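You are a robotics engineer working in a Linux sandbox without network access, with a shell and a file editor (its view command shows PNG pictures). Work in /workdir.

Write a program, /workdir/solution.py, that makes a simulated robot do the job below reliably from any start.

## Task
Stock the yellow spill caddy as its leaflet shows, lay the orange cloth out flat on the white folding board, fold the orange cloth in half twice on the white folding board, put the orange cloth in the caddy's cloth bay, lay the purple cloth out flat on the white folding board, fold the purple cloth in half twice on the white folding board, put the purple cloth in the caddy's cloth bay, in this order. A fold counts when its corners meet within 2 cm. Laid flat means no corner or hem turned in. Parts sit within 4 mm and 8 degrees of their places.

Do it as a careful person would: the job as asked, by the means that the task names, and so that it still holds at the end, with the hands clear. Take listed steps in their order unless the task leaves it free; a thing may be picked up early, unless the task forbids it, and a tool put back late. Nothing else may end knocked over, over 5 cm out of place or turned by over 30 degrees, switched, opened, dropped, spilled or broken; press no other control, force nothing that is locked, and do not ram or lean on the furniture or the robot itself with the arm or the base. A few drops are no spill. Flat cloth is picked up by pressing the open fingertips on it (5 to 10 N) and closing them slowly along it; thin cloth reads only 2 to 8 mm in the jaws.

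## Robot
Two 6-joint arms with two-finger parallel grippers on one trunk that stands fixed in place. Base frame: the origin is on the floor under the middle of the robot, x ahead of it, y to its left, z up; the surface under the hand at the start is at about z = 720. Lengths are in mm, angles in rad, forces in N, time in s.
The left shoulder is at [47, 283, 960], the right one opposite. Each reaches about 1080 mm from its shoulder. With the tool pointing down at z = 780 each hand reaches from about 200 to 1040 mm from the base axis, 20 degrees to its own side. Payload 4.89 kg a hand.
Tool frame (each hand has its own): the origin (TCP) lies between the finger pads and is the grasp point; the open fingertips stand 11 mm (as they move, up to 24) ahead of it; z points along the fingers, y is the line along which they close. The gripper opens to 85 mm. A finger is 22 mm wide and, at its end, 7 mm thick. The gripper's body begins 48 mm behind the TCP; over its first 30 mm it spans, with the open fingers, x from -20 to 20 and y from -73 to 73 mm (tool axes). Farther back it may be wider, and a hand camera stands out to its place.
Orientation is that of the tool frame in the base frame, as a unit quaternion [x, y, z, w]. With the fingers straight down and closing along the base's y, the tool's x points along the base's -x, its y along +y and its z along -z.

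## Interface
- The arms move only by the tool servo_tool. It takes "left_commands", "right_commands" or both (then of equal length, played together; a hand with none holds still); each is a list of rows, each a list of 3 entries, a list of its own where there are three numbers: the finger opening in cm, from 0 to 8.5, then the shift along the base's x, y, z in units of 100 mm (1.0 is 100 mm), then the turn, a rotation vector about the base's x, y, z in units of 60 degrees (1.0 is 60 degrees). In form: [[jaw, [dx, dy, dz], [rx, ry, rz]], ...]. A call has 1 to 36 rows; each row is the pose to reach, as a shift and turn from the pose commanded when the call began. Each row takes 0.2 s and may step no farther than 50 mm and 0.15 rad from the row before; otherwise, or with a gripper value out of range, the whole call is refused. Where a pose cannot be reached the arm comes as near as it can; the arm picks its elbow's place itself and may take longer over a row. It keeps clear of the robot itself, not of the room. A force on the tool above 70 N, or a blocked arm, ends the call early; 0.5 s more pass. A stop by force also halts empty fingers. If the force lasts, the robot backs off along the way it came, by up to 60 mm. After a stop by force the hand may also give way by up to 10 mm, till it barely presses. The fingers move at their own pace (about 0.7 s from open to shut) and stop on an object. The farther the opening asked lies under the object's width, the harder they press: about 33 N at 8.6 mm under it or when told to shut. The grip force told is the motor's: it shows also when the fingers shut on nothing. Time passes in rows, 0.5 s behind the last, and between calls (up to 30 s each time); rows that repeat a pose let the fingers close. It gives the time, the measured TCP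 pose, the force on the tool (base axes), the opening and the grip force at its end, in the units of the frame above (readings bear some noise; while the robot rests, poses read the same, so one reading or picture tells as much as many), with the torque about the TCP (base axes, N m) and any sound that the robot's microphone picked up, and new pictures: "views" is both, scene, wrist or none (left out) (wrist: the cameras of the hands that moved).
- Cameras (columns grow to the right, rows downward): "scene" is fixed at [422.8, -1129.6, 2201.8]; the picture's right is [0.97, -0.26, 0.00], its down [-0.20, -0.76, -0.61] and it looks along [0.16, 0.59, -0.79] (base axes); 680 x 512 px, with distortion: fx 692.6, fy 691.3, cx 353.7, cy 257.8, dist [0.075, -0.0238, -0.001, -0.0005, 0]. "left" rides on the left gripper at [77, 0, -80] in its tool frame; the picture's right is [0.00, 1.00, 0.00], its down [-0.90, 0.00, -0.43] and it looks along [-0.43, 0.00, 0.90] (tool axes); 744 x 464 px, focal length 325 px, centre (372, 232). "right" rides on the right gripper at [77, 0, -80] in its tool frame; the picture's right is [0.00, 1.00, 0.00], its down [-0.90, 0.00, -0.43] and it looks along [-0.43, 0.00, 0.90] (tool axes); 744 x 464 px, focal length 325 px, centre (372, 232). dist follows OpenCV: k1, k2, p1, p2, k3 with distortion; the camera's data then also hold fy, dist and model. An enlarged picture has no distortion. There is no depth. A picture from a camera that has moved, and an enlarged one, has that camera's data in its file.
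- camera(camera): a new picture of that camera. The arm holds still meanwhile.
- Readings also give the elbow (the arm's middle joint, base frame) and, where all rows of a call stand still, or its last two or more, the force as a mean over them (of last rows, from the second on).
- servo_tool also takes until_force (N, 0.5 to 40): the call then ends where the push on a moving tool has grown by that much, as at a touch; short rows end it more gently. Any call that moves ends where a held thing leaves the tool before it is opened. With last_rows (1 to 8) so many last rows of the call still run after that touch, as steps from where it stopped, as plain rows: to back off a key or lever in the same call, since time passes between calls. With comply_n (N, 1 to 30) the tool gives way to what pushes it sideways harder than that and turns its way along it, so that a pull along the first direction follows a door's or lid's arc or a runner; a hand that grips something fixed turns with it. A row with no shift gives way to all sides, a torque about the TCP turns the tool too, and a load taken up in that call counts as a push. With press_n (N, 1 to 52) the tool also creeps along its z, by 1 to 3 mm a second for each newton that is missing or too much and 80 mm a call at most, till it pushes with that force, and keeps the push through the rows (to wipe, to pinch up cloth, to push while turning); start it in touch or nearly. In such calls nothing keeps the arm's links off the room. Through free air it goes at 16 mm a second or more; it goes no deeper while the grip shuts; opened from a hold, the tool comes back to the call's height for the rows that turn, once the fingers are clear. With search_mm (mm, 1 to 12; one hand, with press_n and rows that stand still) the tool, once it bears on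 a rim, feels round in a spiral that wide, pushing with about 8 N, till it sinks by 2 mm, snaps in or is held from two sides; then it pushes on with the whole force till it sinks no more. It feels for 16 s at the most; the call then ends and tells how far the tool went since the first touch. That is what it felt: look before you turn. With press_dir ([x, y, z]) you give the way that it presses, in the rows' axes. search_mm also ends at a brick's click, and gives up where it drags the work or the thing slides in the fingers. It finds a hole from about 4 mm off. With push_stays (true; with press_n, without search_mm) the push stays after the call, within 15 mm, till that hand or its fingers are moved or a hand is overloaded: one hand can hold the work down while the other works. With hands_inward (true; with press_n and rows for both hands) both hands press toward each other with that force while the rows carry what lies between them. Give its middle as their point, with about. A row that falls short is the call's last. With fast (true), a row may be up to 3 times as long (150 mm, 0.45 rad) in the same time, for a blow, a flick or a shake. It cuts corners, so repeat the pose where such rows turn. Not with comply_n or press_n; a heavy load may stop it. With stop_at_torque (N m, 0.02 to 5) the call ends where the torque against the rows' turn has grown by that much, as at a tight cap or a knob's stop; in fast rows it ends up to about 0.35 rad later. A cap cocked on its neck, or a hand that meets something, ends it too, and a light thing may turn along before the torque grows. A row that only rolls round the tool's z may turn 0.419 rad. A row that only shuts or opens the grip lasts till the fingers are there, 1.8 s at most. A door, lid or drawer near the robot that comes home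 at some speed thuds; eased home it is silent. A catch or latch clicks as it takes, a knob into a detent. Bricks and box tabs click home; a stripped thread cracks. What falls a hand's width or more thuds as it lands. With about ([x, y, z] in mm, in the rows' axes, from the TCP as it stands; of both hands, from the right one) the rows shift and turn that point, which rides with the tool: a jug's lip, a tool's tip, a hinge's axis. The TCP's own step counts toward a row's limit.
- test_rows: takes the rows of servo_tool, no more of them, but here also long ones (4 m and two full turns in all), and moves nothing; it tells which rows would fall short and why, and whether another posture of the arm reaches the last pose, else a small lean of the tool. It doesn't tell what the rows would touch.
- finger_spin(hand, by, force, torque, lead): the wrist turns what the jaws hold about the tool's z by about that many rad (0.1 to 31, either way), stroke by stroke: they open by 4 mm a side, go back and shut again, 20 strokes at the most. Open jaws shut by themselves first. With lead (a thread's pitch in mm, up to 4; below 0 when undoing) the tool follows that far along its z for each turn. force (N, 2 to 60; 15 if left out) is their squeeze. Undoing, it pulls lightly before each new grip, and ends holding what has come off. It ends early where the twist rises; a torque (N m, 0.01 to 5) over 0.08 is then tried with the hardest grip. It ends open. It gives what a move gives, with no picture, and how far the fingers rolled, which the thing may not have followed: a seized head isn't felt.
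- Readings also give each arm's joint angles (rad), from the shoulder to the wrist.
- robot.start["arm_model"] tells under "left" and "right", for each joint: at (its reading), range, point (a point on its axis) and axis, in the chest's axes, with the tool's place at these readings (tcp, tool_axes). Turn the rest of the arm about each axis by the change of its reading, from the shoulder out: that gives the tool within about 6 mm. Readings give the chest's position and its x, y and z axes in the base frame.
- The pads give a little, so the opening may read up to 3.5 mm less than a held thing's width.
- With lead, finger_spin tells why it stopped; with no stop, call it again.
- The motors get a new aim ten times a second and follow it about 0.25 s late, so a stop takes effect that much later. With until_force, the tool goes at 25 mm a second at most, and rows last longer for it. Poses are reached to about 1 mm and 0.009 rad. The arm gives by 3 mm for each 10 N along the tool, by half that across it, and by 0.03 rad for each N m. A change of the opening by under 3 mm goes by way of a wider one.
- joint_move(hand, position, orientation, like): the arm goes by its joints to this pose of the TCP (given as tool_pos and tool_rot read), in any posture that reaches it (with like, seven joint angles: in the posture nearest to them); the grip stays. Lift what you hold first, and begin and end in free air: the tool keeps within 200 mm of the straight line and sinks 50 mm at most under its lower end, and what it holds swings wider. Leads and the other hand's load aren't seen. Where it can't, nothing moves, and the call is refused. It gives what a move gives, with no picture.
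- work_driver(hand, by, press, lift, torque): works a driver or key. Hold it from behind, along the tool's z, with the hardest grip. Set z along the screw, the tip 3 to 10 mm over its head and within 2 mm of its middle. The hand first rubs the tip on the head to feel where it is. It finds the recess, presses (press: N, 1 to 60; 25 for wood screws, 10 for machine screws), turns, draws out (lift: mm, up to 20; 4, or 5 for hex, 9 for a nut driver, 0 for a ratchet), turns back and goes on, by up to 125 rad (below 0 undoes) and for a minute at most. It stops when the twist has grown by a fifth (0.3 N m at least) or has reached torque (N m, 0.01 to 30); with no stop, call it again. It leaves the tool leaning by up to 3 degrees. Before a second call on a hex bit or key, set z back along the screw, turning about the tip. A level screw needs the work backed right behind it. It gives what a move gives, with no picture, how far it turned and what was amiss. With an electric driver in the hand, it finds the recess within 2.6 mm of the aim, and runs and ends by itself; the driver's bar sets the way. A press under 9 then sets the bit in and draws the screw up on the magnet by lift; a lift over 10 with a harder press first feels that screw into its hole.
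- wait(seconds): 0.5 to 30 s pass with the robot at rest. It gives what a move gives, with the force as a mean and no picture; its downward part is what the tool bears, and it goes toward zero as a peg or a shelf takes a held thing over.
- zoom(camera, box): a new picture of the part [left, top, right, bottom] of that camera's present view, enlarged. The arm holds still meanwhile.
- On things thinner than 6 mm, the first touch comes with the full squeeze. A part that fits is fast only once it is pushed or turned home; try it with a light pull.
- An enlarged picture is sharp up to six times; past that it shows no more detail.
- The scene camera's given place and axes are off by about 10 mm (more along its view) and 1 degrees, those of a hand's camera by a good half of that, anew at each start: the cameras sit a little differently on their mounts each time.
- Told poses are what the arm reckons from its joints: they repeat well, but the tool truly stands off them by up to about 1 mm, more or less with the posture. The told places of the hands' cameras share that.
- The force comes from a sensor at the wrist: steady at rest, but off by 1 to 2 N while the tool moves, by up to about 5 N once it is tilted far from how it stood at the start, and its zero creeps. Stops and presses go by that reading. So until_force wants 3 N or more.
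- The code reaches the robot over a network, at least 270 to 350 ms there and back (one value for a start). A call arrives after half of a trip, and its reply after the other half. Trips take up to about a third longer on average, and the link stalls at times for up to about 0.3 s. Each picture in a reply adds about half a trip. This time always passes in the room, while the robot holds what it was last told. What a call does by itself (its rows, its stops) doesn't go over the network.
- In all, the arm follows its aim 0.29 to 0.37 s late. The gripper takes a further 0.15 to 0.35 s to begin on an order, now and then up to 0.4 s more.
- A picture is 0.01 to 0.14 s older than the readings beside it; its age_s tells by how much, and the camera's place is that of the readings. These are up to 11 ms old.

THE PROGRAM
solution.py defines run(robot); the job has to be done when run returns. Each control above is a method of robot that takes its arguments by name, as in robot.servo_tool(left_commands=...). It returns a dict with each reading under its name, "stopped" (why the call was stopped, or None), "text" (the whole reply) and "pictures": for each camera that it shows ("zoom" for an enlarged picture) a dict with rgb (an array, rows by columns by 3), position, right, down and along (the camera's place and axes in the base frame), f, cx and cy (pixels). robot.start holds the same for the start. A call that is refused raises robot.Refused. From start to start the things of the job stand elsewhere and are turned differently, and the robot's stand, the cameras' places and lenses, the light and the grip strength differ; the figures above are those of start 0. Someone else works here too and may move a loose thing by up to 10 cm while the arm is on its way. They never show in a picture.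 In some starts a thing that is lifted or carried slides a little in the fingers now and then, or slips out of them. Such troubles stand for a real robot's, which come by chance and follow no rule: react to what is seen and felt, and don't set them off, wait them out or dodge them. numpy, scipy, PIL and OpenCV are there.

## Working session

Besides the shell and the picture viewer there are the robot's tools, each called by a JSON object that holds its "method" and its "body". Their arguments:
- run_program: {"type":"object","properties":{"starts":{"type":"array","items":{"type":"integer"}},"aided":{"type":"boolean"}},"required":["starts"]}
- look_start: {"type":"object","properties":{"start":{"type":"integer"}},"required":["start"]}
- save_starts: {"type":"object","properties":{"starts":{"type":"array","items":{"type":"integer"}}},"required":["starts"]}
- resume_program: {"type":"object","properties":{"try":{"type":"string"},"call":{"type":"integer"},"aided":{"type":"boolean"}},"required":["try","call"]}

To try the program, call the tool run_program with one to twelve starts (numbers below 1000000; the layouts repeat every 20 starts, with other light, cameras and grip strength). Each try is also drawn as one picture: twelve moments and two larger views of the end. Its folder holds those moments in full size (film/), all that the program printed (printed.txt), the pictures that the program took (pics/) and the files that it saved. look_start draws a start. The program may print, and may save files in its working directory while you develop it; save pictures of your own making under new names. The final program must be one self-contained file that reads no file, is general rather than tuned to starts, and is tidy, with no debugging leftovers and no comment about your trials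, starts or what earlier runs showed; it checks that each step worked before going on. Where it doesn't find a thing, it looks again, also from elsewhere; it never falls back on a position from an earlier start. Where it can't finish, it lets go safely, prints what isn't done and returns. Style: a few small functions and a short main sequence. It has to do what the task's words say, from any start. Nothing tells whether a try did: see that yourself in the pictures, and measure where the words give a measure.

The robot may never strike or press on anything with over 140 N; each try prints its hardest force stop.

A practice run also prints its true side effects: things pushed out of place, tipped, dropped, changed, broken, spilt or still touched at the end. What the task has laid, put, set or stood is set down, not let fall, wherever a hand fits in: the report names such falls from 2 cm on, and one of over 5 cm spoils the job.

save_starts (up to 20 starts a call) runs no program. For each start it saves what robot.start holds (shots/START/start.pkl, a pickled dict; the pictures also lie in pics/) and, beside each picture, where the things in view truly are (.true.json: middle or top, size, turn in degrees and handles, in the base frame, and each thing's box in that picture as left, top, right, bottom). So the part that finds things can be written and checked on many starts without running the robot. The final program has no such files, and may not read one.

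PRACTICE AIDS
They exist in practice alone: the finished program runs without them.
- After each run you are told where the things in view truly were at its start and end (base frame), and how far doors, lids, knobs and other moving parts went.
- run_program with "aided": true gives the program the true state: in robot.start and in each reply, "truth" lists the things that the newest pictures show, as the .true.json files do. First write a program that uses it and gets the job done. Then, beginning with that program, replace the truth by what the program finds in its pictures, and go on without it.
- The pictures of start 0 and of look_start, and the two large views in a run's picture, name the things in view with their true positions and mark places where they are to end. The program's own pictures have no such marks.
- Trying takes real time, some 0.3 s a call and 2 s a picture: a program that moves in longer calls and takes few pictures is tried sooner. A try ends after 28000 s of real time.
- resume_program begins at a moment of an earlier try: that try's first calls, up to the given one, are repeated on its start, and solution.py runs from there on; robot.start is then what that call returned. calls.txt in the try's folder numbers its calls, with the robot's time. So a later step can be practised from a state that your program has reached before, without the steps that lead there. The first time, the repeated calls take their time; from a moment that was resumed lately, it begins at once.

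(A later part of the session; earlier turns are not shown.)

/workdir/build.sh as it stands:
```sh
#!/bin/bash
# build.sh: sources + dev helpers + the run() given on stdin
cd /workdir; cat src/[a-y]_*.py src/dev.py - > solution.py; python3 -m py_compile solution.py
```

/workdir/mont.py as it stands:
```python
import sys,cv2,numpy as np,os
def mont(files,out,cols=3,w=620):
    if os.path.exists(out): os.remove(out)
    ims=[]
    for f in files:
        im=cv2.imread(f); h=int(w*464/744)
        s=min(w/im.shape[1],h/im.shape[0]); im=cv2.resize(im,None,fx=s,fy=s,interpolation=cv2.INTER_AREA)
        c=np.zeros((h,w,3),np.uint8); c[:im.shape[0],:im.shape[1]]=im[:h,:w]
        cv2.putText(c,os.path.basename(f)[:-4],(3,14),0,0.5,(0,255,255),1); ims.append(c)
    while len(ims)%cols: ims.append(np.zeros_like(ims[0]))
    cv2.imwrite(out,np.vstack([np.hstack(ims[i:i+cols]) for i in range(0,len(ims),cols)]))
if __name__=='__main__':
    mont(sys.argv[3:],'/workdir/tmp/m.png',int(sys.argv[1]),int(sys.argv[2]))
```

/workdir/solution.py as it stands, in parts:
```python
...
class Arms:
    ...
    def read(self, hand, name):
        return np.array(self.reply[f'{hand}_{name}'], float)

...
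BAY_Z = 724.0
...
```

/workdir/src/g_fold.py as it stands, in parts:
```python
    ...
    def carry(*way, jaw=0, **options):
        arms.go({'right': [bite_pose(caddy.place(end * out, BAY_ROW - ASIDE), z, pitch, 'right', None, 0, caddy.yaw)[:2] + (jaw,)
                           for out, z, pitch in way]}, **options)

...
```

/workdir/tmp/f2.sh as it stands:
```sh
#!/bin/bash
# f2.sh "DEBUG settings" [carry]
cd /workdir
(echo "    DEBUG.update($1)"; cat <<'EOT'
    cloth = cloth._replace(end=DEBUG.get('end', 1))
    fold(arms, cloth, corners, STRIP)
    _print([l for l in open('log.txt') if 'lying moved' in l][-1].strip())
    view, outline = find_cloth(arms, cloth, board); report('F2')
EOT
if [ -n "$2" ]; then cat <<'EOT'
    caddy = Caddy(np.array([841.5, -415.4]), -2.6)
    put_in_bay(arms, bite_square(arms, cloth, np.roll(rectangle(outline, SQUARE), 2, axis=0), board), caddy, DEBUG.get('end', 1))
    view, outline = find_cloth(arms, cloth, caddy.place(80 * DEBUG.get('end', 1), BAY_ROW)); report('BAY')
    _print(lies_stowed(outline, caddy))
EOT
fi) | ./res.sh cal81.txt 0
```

```bash
cd /workdir && cat src/f_*
```

```text
# ---------------------------------------------------------------- pinching and sliding cloth

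BITE = 21.0
CORNER_JAW = 38.0
GATHER = 11.0
TAUT_SPAN = 220.0


def tip_pose(xy, z, rot, jaw):
    """The goal that puts the middle of the fingertips over xy and their lowest edge at z."""
    slant = np.abs(rot.as_matrix()[2])
    return at(xy, z + 9 * slant[0] + (jaw / 2 + 5) * slant[1]) - rot.apply(tip_length(jaw) * UP), rot, jaw


def upright_enough(hand, xy, yaw, best=0):
    """The rotation at this yaw, leaning as nearly by best as may be, with which the hand reaches the place; or None."""
    rots = (ori(yaw, lean) for lean in sorted(range(-27, 34, 3), key=lambda lean: abs(lean - best)))
    return next((rot for rot in rots if all(in_reach(hand, *tip_pose(xy, z, rot, 0)[:2]) for z in (TABLE_Z, 800))), None)


def rub(arms, drifts, jaw, force):
    """Presses the fingertips on the cloth, and slowly brings the jaws to this opening while the hands drift."""
    arms.go({h: (None, None, None) for h in drifts}, hold=2, press_n=force)
    show(arms, '   press')
    shares = np.minimum(np.arange(1, 11) / 7, 1)
    arms.play({h: [(arms.pos[h] + at(share * np.asarray(drift), 0) + arms.rot[h].apply([0.15 * (row % 2), 0, 0]),
                    arms.rot[h], arms.jaw[h] + share * (jaw - arms.jaw[h])) for row, share in enumerate(shares)]
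               for h, drift in drifts.items()}, press_n=force)
    show(arms, '   rubbed')


def squeeze(arms, hands):
    """Shuts once more those jaws that have stopped short of their full force."""
    slack = [h for h in hands if arms.read(h, 'finger_force') < 18]
    if slack:
        arms.play({h: [(arms.pos[h], arms.rot[h], opening) for opening in (arms.width(h) + 3.2, 0)] for h in slack})


def pinch(arms, spots, jaw, z, force):
    """Pinches up the cloth; spots gives each hand its place, rotation and drift."""
    arms.go({h: [tip_pose(xy, z + rise, rot, jaw) for rise in (40, 3)] for h, (xy, rot, _) in spots.items()}, step=30)
    rub(arms, {h: spot[2] for h, spot in spots.items()}, 0, force)
    arms.go({h: (arms.pos[h] + 5 * UP, None, 0) for h in spots}, hold=2)
    squeeze(arms, spots)
    show(arms, '   pinched')


def rise(arms, hands):
    arms.go({h: (at(arms.pos[h], max(arms.pos[h][2], 810)), None, None) for h in hands}, step=25)


def tip_of(arms, hand):
    return arms.pos[hand] + arms.rot[hand].apply(tip_length(0) * UP)


def check_hold(arms, hands):
    if min(arms.width(h) for h in hands) < 0.5:
        raise Failed('the cloth is not in the fingers')


class Hold:
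    """The hands that pinch a cloth, moved as one; facing is the bearing from them into the cloth."""

    def __init__(self, arms, hands, facing):
        tips = {h: tip_of(arms, h) for h in hands}
        self.arms, self.facing, self.tilt = arms, facing, 0
        self.xy = np.mean(list(tips.values()), axis=0)[:2]
        self.height = min(tip[2] for tip in tips.values()) - BOARD_Z
        self.offset = {h: spin(-facing).apply(tips[h] - at(self.xy, 0))[:2] for h in hands}
        self.rot = {h: spin(-facing) * arms.rot[h] for h in hands}
        check_hold(arms, hands)

    def pose(self, hand, x, y, facing, height, tilt):
        rot = Rot.from_euler('yz', [-tilt, facing], degrees=True) * self.rot[hand]
        return tip_pose([x, y] + spin(facing).apply(at(self.offset[hand], 0))[:2], BOARD_Z + height, rot, 0)

    def go(self, *stations, **options):
        """Moves through stations of (place, facing, height over the board, tilt of the tips toward the cloth)."""
        states = [np.r_[self.xy, self.facing, self.height, self.tilt]]
        for xy, facing, height, tilt in stations:
            turn = wrap(facing - states[-1][2])
            states += list(np.linspace(states[-1], [*xy, states[-1][2] + turn, height, tilt], 2 + int(abs(turn) / 20))[1:])
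        self.xy, (self.facing, self.height, self.tilt) = states[-1][:2], states[-1][2:]
        touched = self.arms.go({h: [self.pose(h, *state) for state in states[1:]] for h in self.rot}, **options)
        show(self.arms, '   moved')
        check_hold(self.arms, self.rot)
        return touched

    def widen(self, span):
        """Moves the hands apart to this span, or till the cloth is taut between them."""
        self.offset = {h: span / 2 * unit(offset) for h, offset in self.offset.items()}
        if self.go((self.xy, self.facing, self.height, self.tilt), step=1.5, until_force=3):
            reached = Hold(self.arms, HANDS, self.facing).offset
            self.offset = {h: offset - 2 * unit(offset) for h, offset in reached.items()}


def bite_at(corner):
    return corner.xy + 1.4 * BITE * toward(corner.inward)


def pinch_corners(arms, cloth, corners, lean=0):
    """Pinches up a corner with each of these hands, the ridge along its diagonal, after a look from close by."""
    rots = {h: upright_enough(h, bite_at(c), c.inward, lean) for h, c in corners.items()}
    if any(rot is None for rot in rots.values()):
        raise Failed(f'a corner of the {cloth.name} is out of reach')
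    arms.go({h: (at(arms.pos[h], max(arms.pos[h][2], SAFE_Z)), None, None) for h in corners})
    arms.go({h: [tip_pose(c.xy + ahead * toward(c.inward), z, rots[h], CORNER_JAW) for ahead, z in ((-lean, SAFE_Z), (25 - lean, 795))]
             for h, c in corners.items()}, hold=1)
    corners = {h: c._replace(xy=corner_near(arms.look(h), cloth, c, 20).xy) for h, c in corners.items()}
    middle = np.mean([c.xy for c in corners.values()], axis=0)
    drifts = {h: GATHER * unit(middle - c.xy) if len(corners) == 2 else 3 * toward(c.inward) for h, c in corners.items()}
    pinch(arms, {h: (bite_at(c), rots[h], drifts[h]) for h, c in corners.items()}, CORNER_JAW, BOARD_Z + 2, 8)


def set_down(hold, xy):
    """Lands the held corners and lets go of them."""
    hold.go((xy, hold.facing, 5, min(hold.tilt, 0)), step=18)
    hold.arms.go({h: (None, None, 30) for h in hold.rot}, hold=3)


def stroke_out(arms, hands):
    """Flattens the ridges of two corners just let go, by drawing them outward under the opening fingertips."""
    inward = {h: unit(arms.rot[h].apply([-1, 0, 0]) * [1, 1, 0]) for h in hands}
    arms.go({h: (arms.pos[h] + 14 * inward[h] + 2 * UP, None, None) for h in hands})
    rub(arms, {h: -16 * inward[h] for h in hands}, 54, 3)
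    rise(arms, hands)


def slide(arms, presses, thickness, *way):
    """Slides the cloth under the pressing fingertips along a way of (x, y, facing, scale).

    From there, presses gives each hand its (ahead, left, yaw, lean).
    """
    def poses(x, y, facing, scale, z):
        return {h: tip_pose([x, y] + scale * (ahead * toward(facing) + left * toward(facing + 90)), z, ori(facing + yaw, lean), 72)
                for h, (ahead, left, yaw, lean) in presses.items()}

    if len(presses) == 1:
        make_way(arms, *presses)
    press, level = {'press_n': 3, 'press_dir': [0, 0, -1]}, BOARD_Z + thickness
    arms.go({h: [poses(*way[0], z)[h] for z in (SAFE_Z - 20, BOARD_Z + 40, level)] for h in presses})
    arms.go({h: (None, None, None) for h in presses}, hold=4, **press)
    show(arms, '   press')
    for start, end in zip(way, way[1:]):
        sunk = {h: (arms.pos[h] - poses(*start, level)[h][0]) * UP for h in presses}
        states = np.linspace(start, end, 2 + int(np.linalg.norm(np.subtract(end, start) * [1, 1, 2, 800]) / 13))
        path = [poses(*state, level) for state in [*states[1:], end]]
        arms.play({h: [(pose[h][0] + sunk[h], *pose[h][1:]) for pose in path] for h in presses}, **press)
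        show(arms, '   slid')
    rise(arms, presses)


# ---------------------------------------------------------------- laying a cloth flat

# Two corners that seem to end one hem, named by the hands that take them once that hem is the far one.
Pair = namedtuple('Pair', 'left right')
# A move that was made, the area that showed before it, and whether it was made for want of a good pair.
Step = namedtuple('Step', 'move area makeshift')


def on_board(outline, board):
    return np.abs(outline - board).max() < BOARD_SIZE / 2


def lies_flat(outline):
    """Whether the cloth shows its full size, four whole corners and straight hems."""
    corners = four_corners(outline)
    if corners is None:
        return False
    print('   flat?', round(area(outline) / CLOTH_SIZE ** 2, 3), sides_of(corners), round(bulge(outline, corners), 1),
          [(round(c.angle), round(c.blunt, 1)) for c in corners])
    return (area(outline) > 0.88 * CLOTH_SIZE ** 2 and sides_of(corners).min() > CLOTH_SIZE - 32 and bulge(outline, corners) < 25
            and all(c.angle < 70 or c.angle < 131 and c.blunt < 6.5 for c in corners))


def can_pinch(hand, corner):
    return (corner.xy[1] * SIDE[hand] > -215 and bite_at(corner)[0] > TABLE_EDGE + 12
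            and upright_enough(hand, bite_at(corner), corner.inward) is not None)


def hem_of(pair):
    return pair.left.xy - pair.right.xy


def within_grasp(pair):
    return abs(wrap(heading(hem_of(pair)) - 90)) < 40 and all(map(can_pinch, HANDS, pair))


def likely_pairs(outline, rated):
    """Those pairs of these (doubt, corner) that may end one hem, each with its own doubt."""
    hull = cv2.convexHull(np.float32(outline))[:, 0]
    way = np.cumsum(np.linalg.norm(hull - np.roll(hull, 1, axis=0), axis=1))
    for (left_doubt, left), (right_doubt, right) in permutations(rated, 2):
        pair = Pair(left, right)
        arc = np.subtract(*(way[np.linalg.norm(hull - c.xy, axis=1).argmin()] for c in pair)) % way[-1]
        span, hem = np.linalg.norm(hem_of(pair)), heading(hem_of(pair))
        skew = max(abs(wrap(left.inward - hem - 135)), abs(wrap(right.inward - hem - 45)))
        if 130 < span < CLOTH_SIZE + 12 and arc < min(CLOTH_SIZE + 25, 0.37 * way[-1]) and skew < 60:
            yield left_doubt + right_doubt + skew / 40 + abs(arc - span) / 30 + abs(CLOTH_SIZE - 8 - span) / 70, pair


def makeshift_pairs(outline, rated):
    """Pairs of one of these (doubt, corner) and a point of the outline nearly a hem's length on, each with its doubt."""
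    for (doubted, corner), side in product(rated, (1, -1)):
        ring = np.roll(outline, -np.linalg.norm(outline - corner.xy, axis=1).argmin(), axis=0)[::side]
        for point in ring[np.linalg.norm(ring - corner.xy, axis=1) > 205][:1]:
            chord = heading(point - corner.xy)
            pair = Pair(*(Corner(point, chord + 135 * side, 90, 0), corner)[::side])
            yield doubted + abs(wrap(corner.inward - chord - 45 * side)) / 40, pair


def turn_heap(arms, outline, turn, board):
    """Slides the cloth onto the board, keeping to the near side of the table, and turns it there."""
    (x, y), goal = middle_of(outline), board - [25, 0]
    print('   TURN', round(turn))
    bend = (goal[0], y) if x > goal[0] else (x, goal[1])
    slide(arms, {'left' if y > -140 else 'right': (0, 0, -turn / 2, 0)}, 8, (x, y, 0, 1), (*bend, 0, 1), (*goal, 0, 1), (*goal, turn, 1))


def fetch_goal(corner, other, board):
    """A place a hem's length from the other corner: toward the board if that is far, else straight on."""
    way = unit(board - [110, 0] - other.xy if np.linalg.norm(other.xy - board) > 250 else corner.xy - other.xy)
    return np.clip(other.xy + 255 * way, board - [140, 200], board + [140, 400])


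def fetch(arms, cloth, corner, other, board):
    """With the left hand, draws a corner away from the other end of its hem."""
    print('   FETCH', corner.xy, other.xy)
    make_way(arms, 'left')
    pinch_corners(arms, cloth, {'left': corner})
    hold, goal = Hold(arms, ['left'], corner.inward), fetch_goal(corner, other, board)
    hold.go((hold.xy, hold.facing, 25, 0), (goal, corner.inward + wrap(heading(other.xy - goal) - corner.inward) / 2, 25, 0), step=20)
    set_down(hold, goal)
    rise(arms, ['left'])


def spread(arms, cloth, pair, board):
    """Holds the cloth taut by its far corners, lets it hang past the table's edge and draws it over that onto the board."""
    pinch_corners(arms, cloth, pair._asdict())
    hold = Hold(arms, HANDS, heading(hem_of(pair)) + 90)
    print('   SPREAD far')
    hold.rot = {h: ori(45 * SIDE[h]) for h in HANDS}
    hold.go((hold.xy + 10 * toward(hold.facing), hold.facing, 70, 0), ((hold.xy + board) / 2 - [70, 0], 180, 220, 0),
            (board - [100, 0], 180, 320, 0))
    hold.widen(TAUT_SPAN)
    hold.go(*((board + [x, 0], 180, z, 0) for x, z in ((-250, 290), (-250, 120), (-170, 70), (90, 20))), step=28)
    set_down(hold, board + [112, 0])
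    stroke_out(arms, HANDS)


def trail(hold, board):
    """Lays a cloth that one hand holds across the board, and lets go."""
    tilt = -22 if 'left' in hold.rot else -10
    hold.go((hold.xy, hold.facing, max(250, hold.height), 0), ((hold.xy + board + [-60, 170]) / 2, wrap(hold.facing) / 2 + 50, 330, 0),
            (board + [-60, 170], 100, 370, 0), (board + [-20, -60], 100, 70, tilt), step=30)
    set_down(hold, board + [0, -150])
    rise(hold.arms, list(hold.rot))


def drag(arms, cloth, hand, corner, board):
    """Hangs the cloth by a corner, so that its folds fall out, and trails it over the board."""
    print('   DRAG', hand, corner)
    make_way(arms, hand)
    pinch_corners(arms, cloth, {hand: corner})
    trail(Hold(arms, [hand], corner.inward), board)


def moves_by_pair(cloth, outline, pair, board, last):
    """The moves that may follow these last ones on the way to spreading the cloth by this pair, as (cost, move, its details)."""
    if np.linalg.norm(hem_of(pair)) < 190:
        for corner, other in permutations(pair):
            if can_pinch('left', corner):
                backward = abs(wrap(heading(corner.xy - fetch_goal(corner, other, board)) - corner.inward))
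                yield 0.5 + backward / 45, fetch, (cloth, corner, other)
    elif within_grasp(pair):
        yield 4 * (last[-1:] == [spread]), spread, (cloth, pair)
    else:
        turn = wrap(90 - heading(hem_of(pair)))
        yield 0.5 + (turn / 115) ** 2 + 2 * last.count(turn_heap), turn_heap, (outline, turn)


def open_out(arms, cloth, view, outline, board, history):
    """Makes one move toward laying the cloth flat, and adds it to the history of steps."""
    def options_by(pairs):
        return [(doubted + cost, move, details) for doubted, pair in pairs
                for cost, move, details in moves_by_pair(cloth, outline, pair, board, [step.move for step in history[-2:]])]

    rng = np.random.default_rng(len(history))
    rated = [(doubt(view, outline, corner) + rng.uniform(0, 0.4), corner) for corner in corners_of(outline)]
    print('   rated', round(area(outline) / CLOTH_SIZE ** 2, 2), [(round(d, 1), c.xy.round()) for d, c in rated])
    steps = [step for step in history if step.move is not turn_heap]
    idle = sum(step.area > 0.92 * area(outline) for step in takewhile(lambda step: not step.makeshift, steps[::-1]))
    options = options_by(likely_pairs(outline, [r for r in rated if r[0] < 6]))
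    print('   pairs', [(round(c, 1), m.__name__) for c, m, d in sorted(options, key=lambda o: o[0])[:4]])
    makeshift = not options or idle > 1 and area(outline) < 0.75 * CLOTH_SIZE ** 2
    if makeshift:
        options = options_by(makeshift_pairs(outline, rated))
        print('   MAKESHIFT pairs', [(round(c, 1), m.__name__) for c, m, d in sorted(options, key=lambda o: o[0])[:4]])
    if makeshift and (not options or sum(step.makeshift for step in steps) % 4 == 3):
        options = [(doubted - SIDE[hand] * corner.xy[1] / 1000, drag, (cloth, hand, corner))
                   for (doubted, corner), hand in product(rated, HANDS) if can_pinch(hand, corner)]
    _, move, details = min(options, key=lambda option: option[0], default=(0, turn_heap, (outline, 60)))
    history.append(Step(move, area(outline), makeshift))
    move(arms, *details, board)


def let_go(arms, board):
    """Ends a failed move: a cloth that still hangs from a hand is laid on the board, and the hands are parked."""
    holding = [h for h in HANDS if arms.jaw[h] == 0 and arms.width(h) > 0.5 and arms.rot[h].apply(UP)[2] < -0.75
               and (arms.pos[h][2] > 810 or arms.pos[h][0] < 600)][:1]
    free = [h for h in HANDS if h not in holding]
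    arms.go({h: (None, None, max(30, arms.jaw[h])) for h in free}, hold=2)
    park(arms, *free)
    for h in holding:
        with suppress(Failed):
            trail(Hold(arms, [h], heading(arms.rot[h].apply([-1, 0, 0]))), board)
        arms.go({h: (None, None, 30)}, hold=2)
        park(arms, h)
```

```bash
cd /workdir && cat src/g_*; cat res.sh
```

```text
# ---------------------------------------------------------------- folding

INSET = 19.0
ASIDE = 24.0
# A stage of the folding, its length counted from the edge that is bitten; the presses are those of slide, about its middle.
Stage = namedtuple('Stage', 'length width thickness splay presses')
FLAT = Stage(278, 278, 2, 0, {'left': (-39, 95, -90, 0), 'right': (-39, -95, 90, 0)})
STRIP = Stage(278, 140, 4, 14, {'left': (81, 0, -180, 15), 'right': (-79, 0, 0, 15)})
SQUARE = Stage(140, 140, 7, None, None)


def rectangle(outline, stage):
    """The corners, anticlockwise from the right end of the edge to be bitten, if the outline fits the stage; else None."""
    corners = four_corners(outline)
    if corners is None:
        return None
    crosswise = int(stage is STRIP and sides_of(corners)[0] < sides_of(corners)[1])
    corners = corners[crosswise:] + corners[:crosswise]
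    short = [stage.length, stage.width] * 2 - sides_of(corners)
    print('   rectangle?', sides_of(corners), round(bulge(outline, corners), 1), round(area(outline) / stage.length / stage.width, 3))
    fits = short.min() > -20 and short.max() < 32 and bulge(outline, corners) < 27
    return np.array([c.xy for c in corners]) if fits else None


def facing_of(corners):
    return wrap(heading(corners[3] - corners[0]) - 90)


def skew_of(corners):
    """How much longer the diagonal to the far left corner is than the other one."""
    return np.linalg.norm(corners[2] - corners[0]) - np.linalg.norm(corners[3] - corners[1])


def square_up(arms, corners):
    """Stretches the flat cloth along its shorter diagonal."""
    skew, place = skew_of(corners), (*corners.mean(axis=0), facing_of(corners))
    print('   SQUARE', round(skew, 1))
    presses = {h: (-75 * SIDE[h] * np.sign(skew), 100 * SIDE[h], -90 * SIDE[h], 0) for h in HANDS}
    slide(arms, presses, FLAT.thickness, (*place, 1), (*place, 1 + (0.7 * abs(skew) + 3) / 250))


def slide_to(arms, corners, stage, goal):
    """Slides the cloth till the middle of the edge to be bitten is at the goal and faces the robot."""
    facing = facing_of(corners)
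    middle = corners[[0, 3]].mean(axis=0) + stage.length / 2 * toward(facing)
    presses = stage.presses or {'right': (0, 0, -facing / 2, 0)}
    slide(arms, presses, stage.thickness, (*middle, facing, 1), (*(goal + [stage.length / 2, 0]), 0, 1))


def bite_pose(xy, z, pitch, hand, splay, jaw=0, facing=0):
    """The goal that puts the lower pad's tip there, the fingers pointing along facing and down by pitch."""
    side = 1 if splay is None else SIDE[hand]
    rot = Rot.from_euler('yz', [pitch - 90, facing], degrees=True) * ori(-90 * side, splay or 0)
    return at(xy, z) + rot.apply([0, side * jaw / 2, -tip_length(jaw) - (splay or 0) / 6]), rot, jaw


def bite_places(corners, stage):
    """The y at which each hand bites: beside the corners, or a little toward them from the middle of the finished square."""
    if stage is SQUARE:
        return {'right': corners[:, 1].mean() + ASIDE}
    return {'left': corners[3, 1] - INSET, 'right': corners[0, 1] + INSET}


def along_edge(arms, places, stage, *way, **options):
    """Moves the hands at their places by the table's edge, through (out from it, over it, pitch, opening)."""
    arms.go({h: [bite_pose([TABLE_EDGE - out, y], TABLE_Z + z, pitch, h, stage.splay, jaw) for out, z, pitch, jaw in way]
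             for h, y in places.items()}, **options)


def edge_seen(arms, cloth, places, stage):
    """The x of the cloth's near edge at these places, seen so far aslant that an overhang counts in full even if it droops."""
    along_edge(arms, places, stage, (75, 85, 60, 50), hold=1)
    reached = []
    for hand, y in places.items():
        outline = cloth_outline(arms.look(hand), cloth, [TABLE_EDGE, y], 70, TABLE_Z + stage.thickness, 400)
        if outline is None or np.abs(outline[:, 1] - y).min() > 1:
            raise Failed(f'the {cloth.name} is not where it should be')
        reached.append(outline[np.abs(outline[:, 1] - y) < 4, 0].min())
    return np.array(reached)


def bring_to_edge(arms, cloth, corners, stage, board, overhang=17):
    """Slides the cloth till the edge to be bitten hangs just over the table's edge; gives its corners there."""
    goal = np.array([TABLE_EDGE - overhang, board[1]])
    for tolerance in (4, 4, 5, 7):
        slide_to(arms, corners, stage, goal)
        corners = rectangle(find_cloth(arms, cloth, goal + [stage.length / 2, 0])[1], stage)
        verdict('edge')
        if corners is None:
            raise Failed(f'the {cloth.name} has lost its shape')
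        if stage is SQUARE:
            make_way(arms, 'right')
        corners[[3, 0], 0] = edge_seen(arms, cloth, bite_places(corners, stage), stage)
        print('   front', corners.ravel())
        if np.abs(corners[[0, 3], 0] - goal[0]).max() < tolerance and abs(corners[[0, 3], 1].mean() - goal[1]) < 30:
            return corners
        along_edge(arms, bite_places(corners, stage), stage, (20, 150, 80, 72))
    raise Failed(f"the {cloth.name} could not be slid to the table's edge")


def bite(arms, places, stage, least=0.8):
    """Scoops up the overhanging edge and shuts on it; tells whether it lies flat in the jaws, and backs off if not."""
    along_edge(arms, places, stage, (75, 85, 60, 50), (55, 20, 32, 50), (35, -30, 22, 50), (2.5, -30, 22, 50), hold=1)
    along_edge(arms, places, stage, (2.5, -8, 22, 50), (3.5, -2, 22, 50),
               *((2.5, 4, 22, jaw) for jaw in (50, 42, 34, 26, 18, 10, 0)), step=6, hold=2)
    squeeze(arms, places)
    show(arms, '   bitten')
    if all(least < arms.width(h) < 4 + stage.thickness / 2 for h in places):
        return True
    [peek(arms, 'bad bite', h) for h in places]
    along_edge(arms, places, stage, (2.5, -2, 22, 20), (45, -5, 25, 20), (45, 120, 70, 20), step=20)
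    return False


def aim_off(cloth, stage, slant):
    """How far beside the lying corners, left and right, the hands aim, so that the corners meet once the cloth is let go.

    The inner layer gains on the outer one in the second fold, and a strip whose far end lies aside by slant springs back.
    """
    if stage is FLAT:
        return np.array([[0, 2.5 + cloth.end]] * 2)
    return np.array([[0, -0.13], [-0.4, -0.13]]) * np.clip(slant, -30, 15) + [1.5 * cloth.end - 7.5, -1]


def fold(arms, cloth, corners, stage):
    """Bites the overhanging edge beside its corners and lays it on the opposite one; lays it back if a hand loses it."""
    places, near, lying = bite_places(corners, stage), corners[[3, 0], 0], corners[[2, 1]]
    starts, top = np.array([places[h] for h in HANDS]), BOARD_Z + stage.thickness
    aim = aim_off(cloth, stage, lying[:, 1].mean() - starts.mean())
    # The cloth that stands in the jaws reaches beyond them once it is let go, and the peak of the swing sets the crease.
    flaps = TABLE_EDGE - near + 4
    peaks = (lying[:, 0] + aim[:, 0] - near) / 2 - flaps + (13 if stage is FLAT else 18)
    arc = ((243, 8, 30), (225, 25, 35), (188, 76, 55), (112, peaks, 82), (56, 100, 94), (18, 50, 100))

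    def landings_on(targets):
        return aim + np.c_[targets[:, 0] - flaps, targets[:, 1].mean() + starts - starts.mean()]

    def swing(way, step):
        arms.go({h: [bite_pose(landings[i] - back * np.array([1, (landings[i, 1] - starts[i]) / arc[0][0]]),
                               top + np.resize(z, 2)[i], pitch, h, stage.splay) for back, z, pitch in way]
                 for i, h in enumerate(HANDS)}, step=step, hold=1)
        show(arms, '   swung')

    landings = landings_on(lying)
    if not bite(arms, places, stage):
        raise Failed(f'the edge of the {cloth.name} was missed or crumpled')
    print('   PEAK', peaks, 'flaps', flaps, 'aim', aim.ravel())
    try:
        swing(arc[1:], 22)
        check_hold(arms, HANDS)
        seen = np.array([corner_near(arms.look(h), cloth, Corner(xy, -135 * SIDE[h], 90, 0), 35, top).xy for h, xy in zip(HANDS, lying)])
        landings = landings_on(seen)
        print('   lying moved', (seen - lying).ravel())
        swing([(3, 28, 102), (0, 10, 102)], 14)
        show(arms, '   landed')
        peek(arms, 'landed')
    except Failed:
        short = np.mean([xy[0] - tip_of(arms, h)[0] for h, xy in zip(HANDS, landings)])
        if short > 6:
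            swing([station for station in arc[::-1] if station[0] >= min(short, arc[0][0])], 22)
            arms.go({h: [(None, None, 20), (arms.pos[h] + [-40, 0, 0], None, None), (arms.pos[h] + [-50, 0, 40], None, None)] for h in HANDS}, step=10)
            raise
    arms.go({h: (None, None, 24) for h in HANDS}, hold=3)
    arms.go({h: [tip_pose(xy + [ahead, 0], top + stage.thickness + up, ori(-90 * SIDE[h], stage.splay), 24)
                 for ahead, up in ((8, 4), (36, 4), (40, 70))] for h, xy in zip(HANDS, landings)}, step=14)
    print('   FOLDED')


# ---------------------------------------------------------------- stowing

def lies_stowed(outline, caddy):
    """Whether the cloth shows as a neat square within the bay."""
    offset = outline - caddy.place(0, BAY_ROW)
    inside = (np.abs(np.c_[offset @ toward(caddy.yaw), offset @ toward(caddy.yaw - 90)]) < BAY_HALF + 14).all()
    return (inside and rectangle(outline, SQUARE) is not None and bulge(outline, four_corners(outline)) < 15
            and area(outline) < 1.09 * SQUARE.length * SQUARE.width)


def bite_square(arms, cloth, corners, board):
    """Bites the folded cloth, deeper each time till the jaws hold all four layers; gives the y at which it is held."""
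    for overhang, least in ((21, 3.35), (25, 3.35), (29, 0.8)):
        corners = bring_to_edge(arms, cloth, corners, SQUARE, board, overhang)
        places = bite_places(corners, SQUARE)
        if bite(arms, places, SQUARE, least):
            return places['right']
    raise Failed(f'the edge of the {cloth.name} was missed or crumpled')


def put_in_bay(arms, y, caddy, end):
    """Lifts the bitten cloth, and trails it over the wall into the near (-1) or far (1) end of the bay."""
    def carry(*way, jaw=0, **options):
        arms.go({'right': [bite_pose(caddy.place(end * out, BAY_ROW - ASIDE), z, pitch, 'right', None, 0, caddy.yaw)[:2] + (jaw,)
                           for out, z, pitch in way]}, **options)

    print('   CARRY')
    arms.go({'right': [bite_pose([TABLE_EDGE + x, y], z, pitch, 'right', None) for x, z, pitch in ((4, 750, 35), (45, 820, 55), (85, 878, 65))]}, step=25)
    slant, pitch, out = (42, 52, 25) if end > 0 else (65, 102, 38)
    carry((60, 878, slant), (215, 878, slant), step=30, hold=2)
    peek(arms, 'over', 'right')
    check_hold(arms, ['right'])
    carry((208, 848, slant), (135, 836, (pitch + slant) / 2), step=15)
    peek(arms, 'wall', 'right')
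    carry((out + 37, 780, pitch), step=15)
    peek(arms, 'down', 'right')
    carry((out, BAY_Z + 14, pitch), step=15, hold=1)
    show(arms, '   in bay'); peek(arms, 'in', 'right')
    arms.go({'right': (None, None, 24)}, hold=3)
    carry((out - 22, BAY_Z + 18, pitch), (out - 30, BAY_Z + 30, pitch), jaw=24, step=8)
    rise(arms, ['right'])


def retrieve(arms, outline, caddy, board):
    """Pinches up a cloth that has fallen in or against the caddy, where the hand has room, and trails it over the board."""
    scene, options = Scene(caddy, {tube: caddy.place(tube.hole, HOLE_ROW) for tube in TUBES}), []
    for point, share, yaw in product(outline[::40], (0.3, 0.6, 0.9), (0, -45, 45)):
        xy = point + share * (middle_of(outline) - point)
        rot, floor = upright_enough('right', xy, yaw), float(ground(xy, scene, 0))
        between_fingers = xy + np.arange(-40, 41, 2)[:, None] * toward(yaw + 90)
        if rot is not None and np.ptp(ground(between_fingers, scene, 4)) == 0:
            cramped = max(0, -clearance(*tip_pose(xy, floor + 2, rot, 70), scene)) + floor - TABLE_Z
            options.append((cramped - min(30, cv2.pointPolygonTest(np.float32(outline), tuple(xy), True)) / 3, xy, rot, floor, yaw))
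    if not options:
        raise Failed('the cloth is out of reach')
    _, xy, rot, floor, yaw = min(options, key=lambda option: option[0])
    print('   RETRIEVE', xy, floor, yaw, _)
    make_way(arms, 'right')
    arms.go({'right': tip_pose(xy, SAFE_Z, rot, 50)})
    pinch(arms, {'right': (xy, rot, (0, 0))}, 50, floor + 7, 8)
    if arms.width('right') > 12:
        raise Failed('the fingers caught more than cloth')
    trail(Hold(arms, ['right'], yaw), board)


def stow_cloth(arms, cloth, board, caddy):
    """Looks at the cloth again and again, each time making the next move that it is ready for."""
    near, history, stage, stretches, troubles = DEBUG.get("near", [800, 320]), [], DEBUG.get("stage"), 0, 0
    for _ in range(60):
        if arms.reply['time'] > DEBUG.get('cap', 1e9): raise Failed('time cap')
        try:
            view, outline = find_cloth(arms, cloth, near)
            near = board
            verdict('seen %d' % (stage.thickness if stage else 0))
            if (ground(outline, Scene(caddy, {}), 10) > TABLE_Z).any():
                caddy = locate_caddy(arms)
                if stage is SQUARE and lies_stowed(outline, caddy):
                    return
                stage = None
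                retrieve(arms, outline, caddy, board)
            elif stage in (STRIP, SQUARE) and (corners := rectangle(outline, SQUARE)) is not None:
                corners, stage, caddy = np.roll(corners, 2 * (stage is STRIP), axis=0), SQUARE, locate_caddy(arms)
                put_in_bay(arms, bite_square(arms, cloth, corners, board), caddy, cloth.end)
                near = caddy.place(80 * cloth.end, BAY_ROW)
            elif stage in (FLAT, STRIP) and (corners := rectangle(outline, STRIP)) is not None:
                stage = STRIP
                fold(arms, cloth, bring_to_edge(arms, cloth, corners, STRIP, board), STRIP)
            elif lies_flat(outline) and (corners := rectangle(outline, FLAT)) is not None:
                if not on_board(outline, board):
                    print('   CENTRE')
                    slide_to(arms, corners, FLAT, board - [FLAT.length / 2, 0])
                elif abs(skew_of(corners)) > 4 + stretches:
                    stretches += 1.5
                    square_up(arms, corners)
                else:
                    stage = FLAT
                    fold(arms, cloth, bring_to_edge(arms, cloth, corners, FLAT, board), FLAT)
            else:
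                stage = None
                open_out(arms, cloth, view, outline, board, history)
        except Failed as trouble:
            print('TROUBLE', cloth.name, trouble, arms.reply['time'])
            let_go(arms, board)
            troubles += 1
            if troubles > 10:
                raise
    raise Failed(f'the {cloth.name} is not folded in the bay')
#!/bin/bash
# res.sh calfile cloth_index < body
(echo; echo "def run(robot):"; echo "    arms = Arms(robot); board = np.array([785., 30]); cloth = CLOTHS[$2]; DEBUG['cloth'] = cloth.name"; cat tmp/$1; cat -) | ./build.sh
```

```bash
cd /workdir && python3 - <<'E'
p='src/g_fold.py'
s=open(p).read()
old="""    carry((out - 22, BAY_Z + 18, pitch), (out - 30, BAY_Z + 30, pitch), jaw=24, step=8)
"""
new="""    sweep = min(pitch, 68)
    carry((out - 18, BAY_Z + 16, (pitch + sweep) / 2), (out - 38, BAY_Z + 18, sweep), (out - 42, BAY_Z + 32, sweep), jaw=24, step=8)
"""
assert old in s
open(p,'w').write(s.replace(old,new))
E
tmp/f2.sh "end=-1" 1; tail -22 solution.py
```

```text
def peek(arms, tag, hand='left'):
    if DEBUG.get('cloth'):
        print('   peek', tag); arms.look(hand)

def run(robot):
    arms = Arms(robot); board = np.array([785., 30]); cloth = CLOTHS[0]; DEBUG['cloth'] = cloth.name
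    arms.mount = {'left': np.array([-5.5,  2.2, -5.6,  0.4,  0.3,  0.3]), 'right': np.array([ 2.8, -2.4,  5. ,  0.7,  0.3,  0.1])}
    arms.gain = {'left': np.array([1.1, 1.1, 1.1]), 'right': np.array([1.3, 1.3, 1.4])}
    arms.jaw = {'left': 50, 'right': 50}
    corners = np.array([559.9, -37.5, 839.2, -67.8, 847.6, 69.7, 561.6, 97.4]).reshape(4, 2)
    def report(tag):
        c = np.array(DEBUG['true']['own_corners'])
        _print(tag, c.astype(int).tolist(), 'max', round(np.linalg.norm(c[:, None] - c[None], axis=2).max(), 1))
    DEBUG.update(end=-1)
    cloth = cloth._replace(end=DEBUG.get('end', 1))
    fold(arms, cloth, corners, STRIP)
    _print([l for l in open('log.txt') if 'lying moved' in l][-1].strip())
    view, outline = find_cloth(arms, cloth, board); report('F2')
    caddy = Caddy(np.array([841.5, -415.4]), -2.6)
    put_in_bay(arms, bite_square(arms, cloth, np.roll(rectangle(outline, SQUARE), 2, axis=0), board), caddy, DEBUG.get('end', 1))
    view, outline = find_cloth(arms, cloth, caddy.place(80 * DEBUG.get('end', 1), BAY_ROW)); report('BAY')
    _print(lies_stowed(outline, caddy))
```

{"method": "resume_program", "body": {"try": "075_start81", "call": 236, "aided": true}}

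```text
start 81: the program ran to its end; ended at 596 s after 42 calls; force stops 0; side effects: none; picture: runs/080_start81/film.png
truly, at the start (base frame, mm): spill caddy middle [842.0, -416.0, 735.0], turned -93.0 degrees; granule shaker middle [929.0, -235.0, 772.0], turned -104.0 degrees; degreaser bottle middle [765.0, -204.0, 767.0], turned -98.0 degrees; glove tube middle [621.0, -204.0, 762.0], turned -89.0 degrees; waste bag tube middle [819.0, -241.0, 762.0], turned -72.0 degrees; test strip tube middle [871.0, -215.0, 755.0], turned -110.0 degrees; bag tie tube middle [671.0, -207.0, 757.0], turned -89.0 degrees; orange cloth middle [704.0, 321.0, 736.0], its own corners [[745.0, 402.0, 721.0], [621.0, 398.0, 721.0], [648.0, 230.0, 724.0], [787.0, 245.0, 747.0]], 34% lying open; white folding board top [785.0, 30.0, 723.0], turned -90.0 degrees; caddy's cloth bay top [844.0, -385.0, 724.0], turned -93.0 degrees; purple cloth middle [919.0, 318.0, 733.0], its own corners [[958.0, 425.0, 732.0], [866.0, 414.0, 721.0], [864.0, 229.0, 721.0], [1009.0, 255.0, 721.0]], 34% lying open
truly, at the end (base frame, mm): spill caddy middle [842.0, -416.0, 735.0], turned -93.0 degrees; granule shaker middle [969.0, -509.0, 776.0], turned -93.0 degrees; degreaser bottle middle [901.0, -506.0, 771.0], turned -93.0 degrees; glove tube middle [842.0, -503.0, 766.0], turned -90.0 degrees; waste bag tube middle [788.0, -501.0, 766.0], turned -93.0 degrees; test strip tube middle [740.0, -499.0, 759.0], turned -91.0 degrees; bag tie tube middle [697.0, -497.0, 761.0], turned -93.0 degrees; orange cloth middle [760.0, -377.0, 730.0], its own corners [[831.0, -322.0, 745.0], [837.0, -331.0, 731.0], [840.0, -323.0, 727.0], [832.0, -319.0, 725.0]], 27% lying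 open; white folding board top [785.0, 30.0, 723.0], turned -90.0 degrees; caddy's cloth bay top [844.0, -385.0, 724.0], turned -93.0 degrees; purple cloth middle [919.0, 318.0, 733.0], its own corners [[958.0, 425.0, 732.0], [866.0, 414.0, 721.0], [864.0, 229.0, 721.0], [1009.0, 255.0, 721.0]], 34% lying open
lying moved [-8.9  2.8  2.7 -1.6]
F2 [[846, -64, 724], [846, -54, 727], [847, -61, 730], [837, -63, 732]] max 13.7
BAY [[831, -322, 745], [837, -331, 731], [840, -323, 727], [832, -319, 725]] max 20.2
True
```

```bash
cd /workdir && ls runs/080_start81/ runs/080_start81/pics runs/080_start81/film; tail -30 runs/080_start81/log.txt
```

```text
runs/080_start81/:
calls.txt
film
film.png
log.txt
pics
printed.txt
solution.py

runs/080_start81/film:
00_492s.png
01_492s.png
02_519s.png
03_519s.png
04_519s.png
05_547s.png
06_547s.png
07_576s.png
08_576s.png
09_576s.png
10_596s.png
11_596s.png

runs/080_start81/pics:
279_right.json
279_right.png
283_left.json
283_left.png
284_right.json
284_right.png
286_left.json
286_left.png
292_left.json
292_left.png
293_zoom.json
293_zoom.png
302_left.json
302_left.png
303_zoom.json
303_zoom.png
306_right.json
306_right.png
311_right.json
311_right.png
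314_right.json
314_right.png
316_right.json
316_right.png
318_right.json
318_right.png
323_right.json
323_right.png
324_zoom.json
324_zoom.png
      true [[844, -68, 724], [845, -59, 729], [803, -62, 793], [802, -62, 791]] open 0.27 top 793.0 d [10 80 79 77 76  2]
   close look [847.6  69.7] [(([838.7,  72.5]), -137, 91, (1.9))]
   close look [839.2 -67.8] [(([841.9, -69.4]), 128, 86, (1.1))]
   lying moved [-8.9  2.8  2.7 -1.6]
   swung t=508.4 l [812  59 762] F[ 0 -1  0] w2.4 g28; r [826 -50 762] F[0 0 2] w2.4 g28; 
   landed t=508.4 l [812  59 762] F[ 0 -1  0] w2.4 g28; r [826 -50 762] F[0 0 2] w2.4 g28; 
   peek landed
      true [[845, -67, 724], [846, -57, 727], [824, -63, 754], [823, -63, 752]] open 0.26 top 754.0 d [10 37 36 35 34  2]
   FOLDED
      true [[846, -64, 724], [846, -54, 727], [847, -61, 730], [837, -63, 732]] open 0.28 top 744.0 d [10  7 12  8 14 10]
   rectangle? [139.5 133.9 139.4 144.4] 5.1 0.98
   press t=533.6 r [774   1 743] F[0 0 2] w72.4 g1; 
   slid t=540.8 r [629  29 742] F[0 0 2] w72.4 g0; 
      true [[562, 99, 715], [561, 89, 720], [559, 96, 723], [570, 98, 727]] open 0.27 top 744.0 d [11  9 14  8 15 12]
   rectangle? [138.  143.1 140.3 137. ] 4.5 0.99
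== edge orange open 0.27 top 744.0 [ 8  9 11 12 14 15]
   front [562.1 -37.2 698.7 -36.9 698.2 106.2 562.1  99.8]
   bitten t=566.9 r [555  57 734] F[-2  5  2] w4.4 g28; 
   CARRY
   peek over
      true [[609, -315, 892], [622, -318, 893], [626, -312, 896], [634, -311, 890]] open 0.12 top 896.0 d [13 18 25  8 14 10]
   peek wall
      true [[696, -315, 854], [706, -322, 853], [712, -315, 855], [718, -314, 847]] open 0.14 top 855.0 d [12 16 23  9 16 10]
   peek down
      true [[764, -318, 800], [773, -326, 797], [779, -320, 796], [783, -319, 787]] open 0.2 top 800.0 d [12 16 23  9 16 10]
   in bay t=583.9 r [ 812 -359  762] F[-2  0  3] w4.0 g28; 
   peek in
      true [[800, -321, 761], [810, -327, 755], [818, -321, 754], [820, -319, 745]] open 0.25 top 763.0 d [13 19 26 10 16  9]
      true [[831, -322, 745], [837, -331, 731], [840, -323, 727], [832, -319, 725]] open 0.27 top 762.0 d [18 20 20  9 14  9]
   rectangle? [145.3 131.2 145.6 145.1] 5.6 0.99
```

View /workdir/runs/080_start81/film.png

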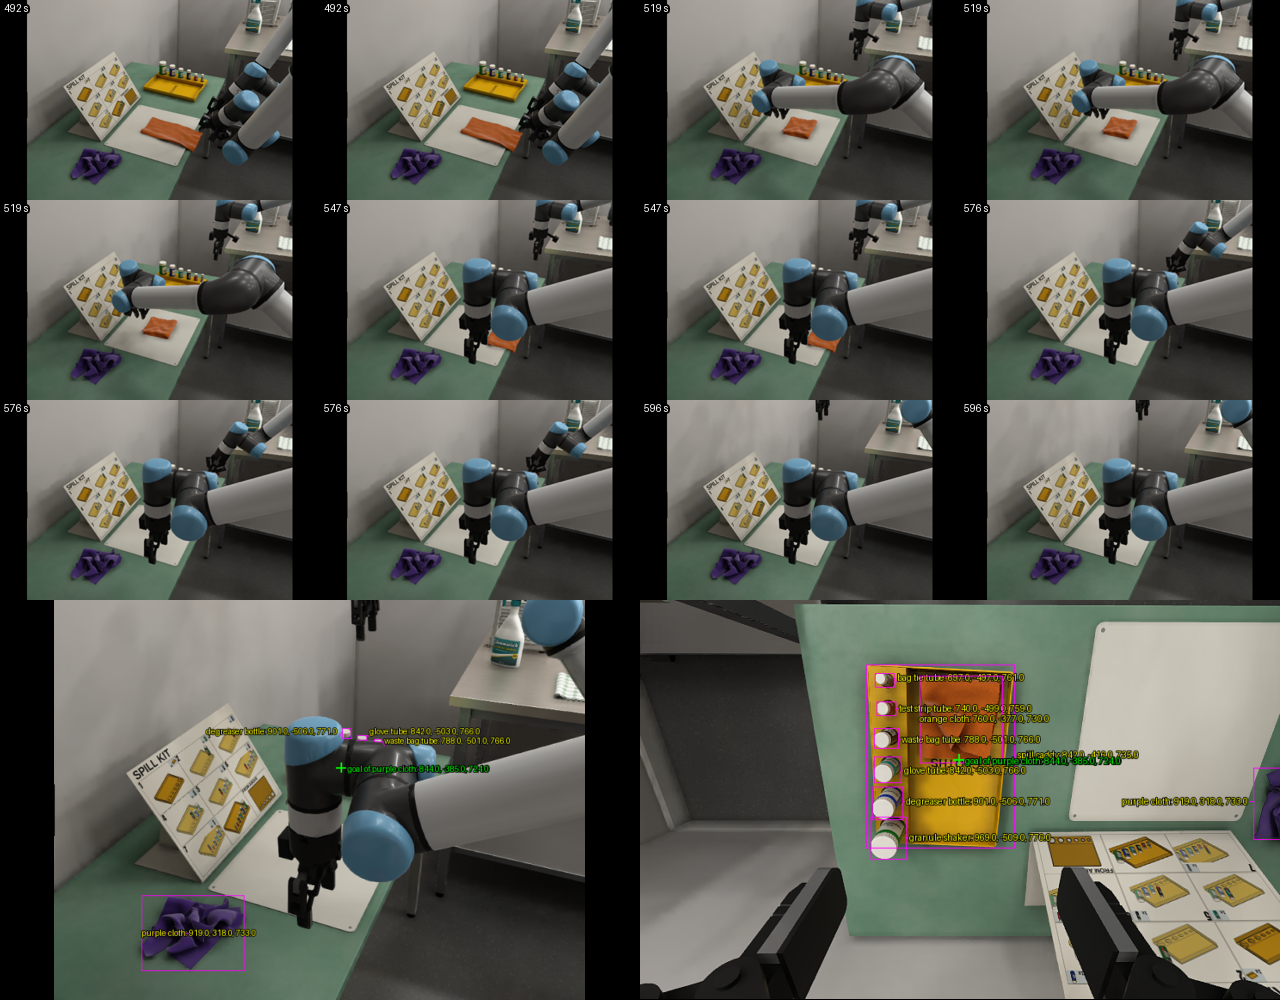

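```bash
cd /workdir && python3 mont.py 2 800 runs/080_start81/pics/316_right.png runs/080_start81/pics/318_right.png runs/080_start81/pics/324_zoom.png runs/080_start81/pics/303_zoom.png
```

```text
(no output)
```

View /workdir/tmp/m.png

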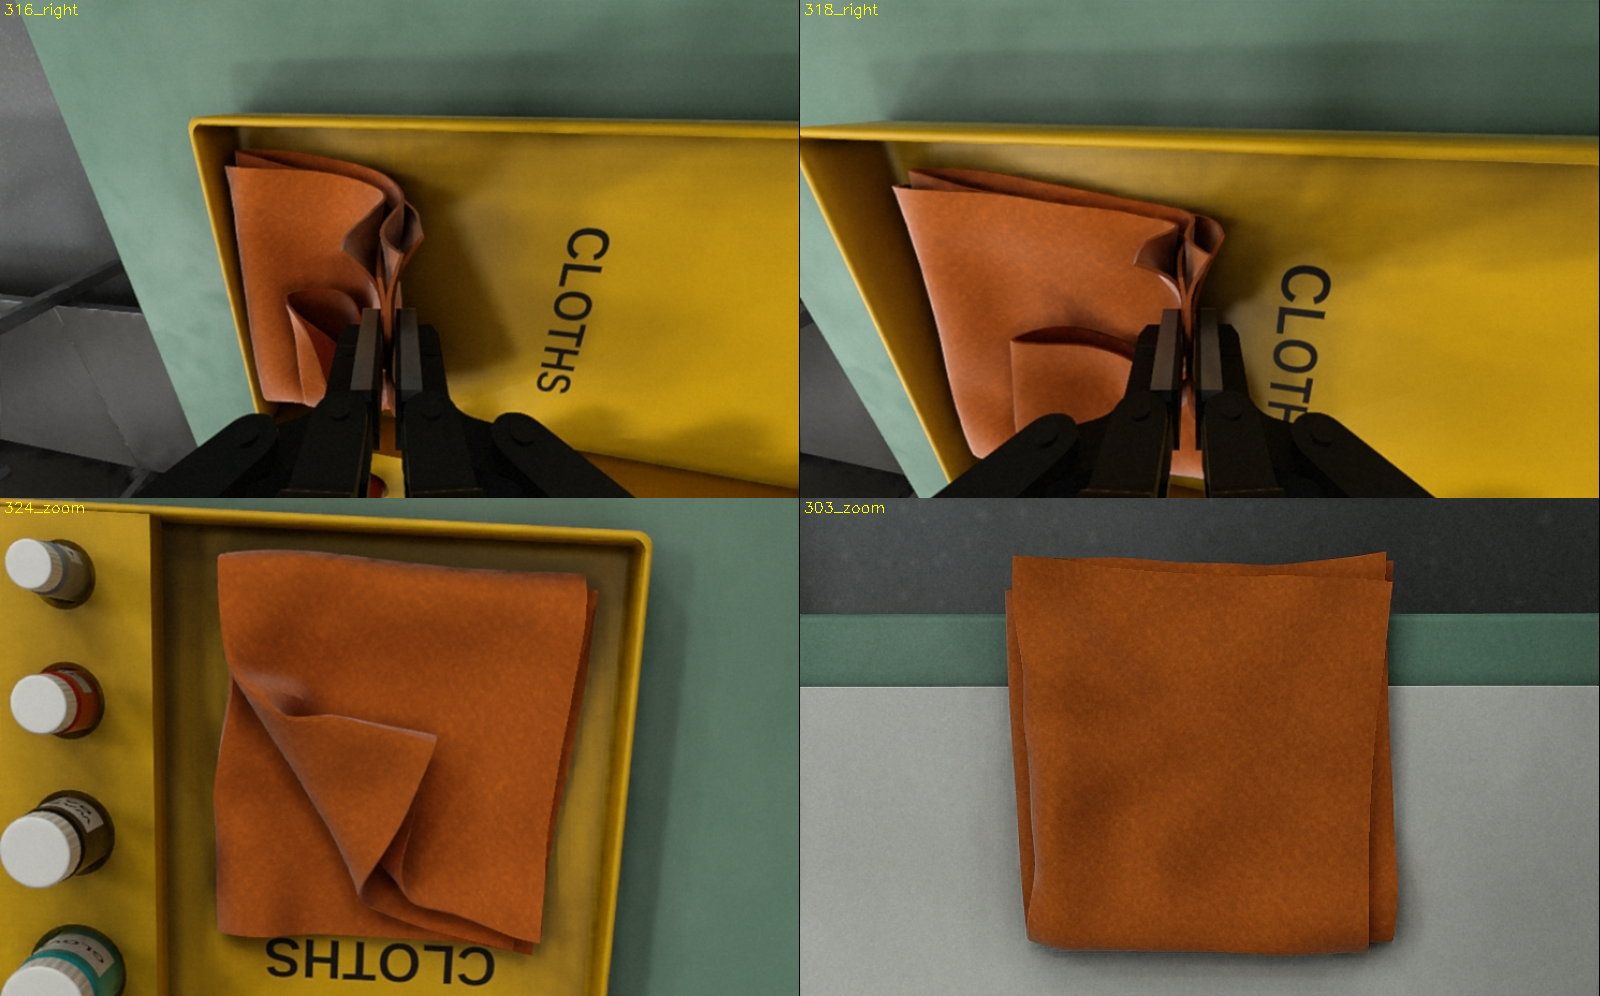

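```bash
cd /workdir && ls runs | tail -8; for r in 078 079 080; do ls runs/${r}_start81/pics/*.png | tail -6 | tr '\n' ' '; echo; done; python3 mont.py 5 400 $(for r in 078 079 080; do ls runs/${r}_start81/pics/*.png | tail -6 | grep -v 323_right | head -6 | awk 'NR<=4 || /zoom/'; done)
```

```text
075_start90
075_start91
075_start92
076_start81
077_start81
078_start81
079_start81
080_start81
runs/078_start81/pics/311_right.png runs/078_start81/pics/313_right.png runs/078_start81/pics/316_right.png runs/078_start81/pics/318_right.png runs/078_start81/pics/323_right.png runs/078_start81/pics/324_zoom.png 
runs/079_start81/pics/311_right.png runs/079_start81/pics/314_right.png runs/079_start81/pics/316_right.png runs/079_start81/pics/318_right.png runs/079_start81/pics/323_right.png runs/079_start81/pics/324_zoom.png 
runs/080_start81/pics/311_right.png runs/080_start81/pics/314_right.png runs/080_start81/pics/316_right.png runs/080_start81/pics/318_right.png runs/080_start81/pics/323_right.png runs/080_start81/pics/324_zoom.png 
```

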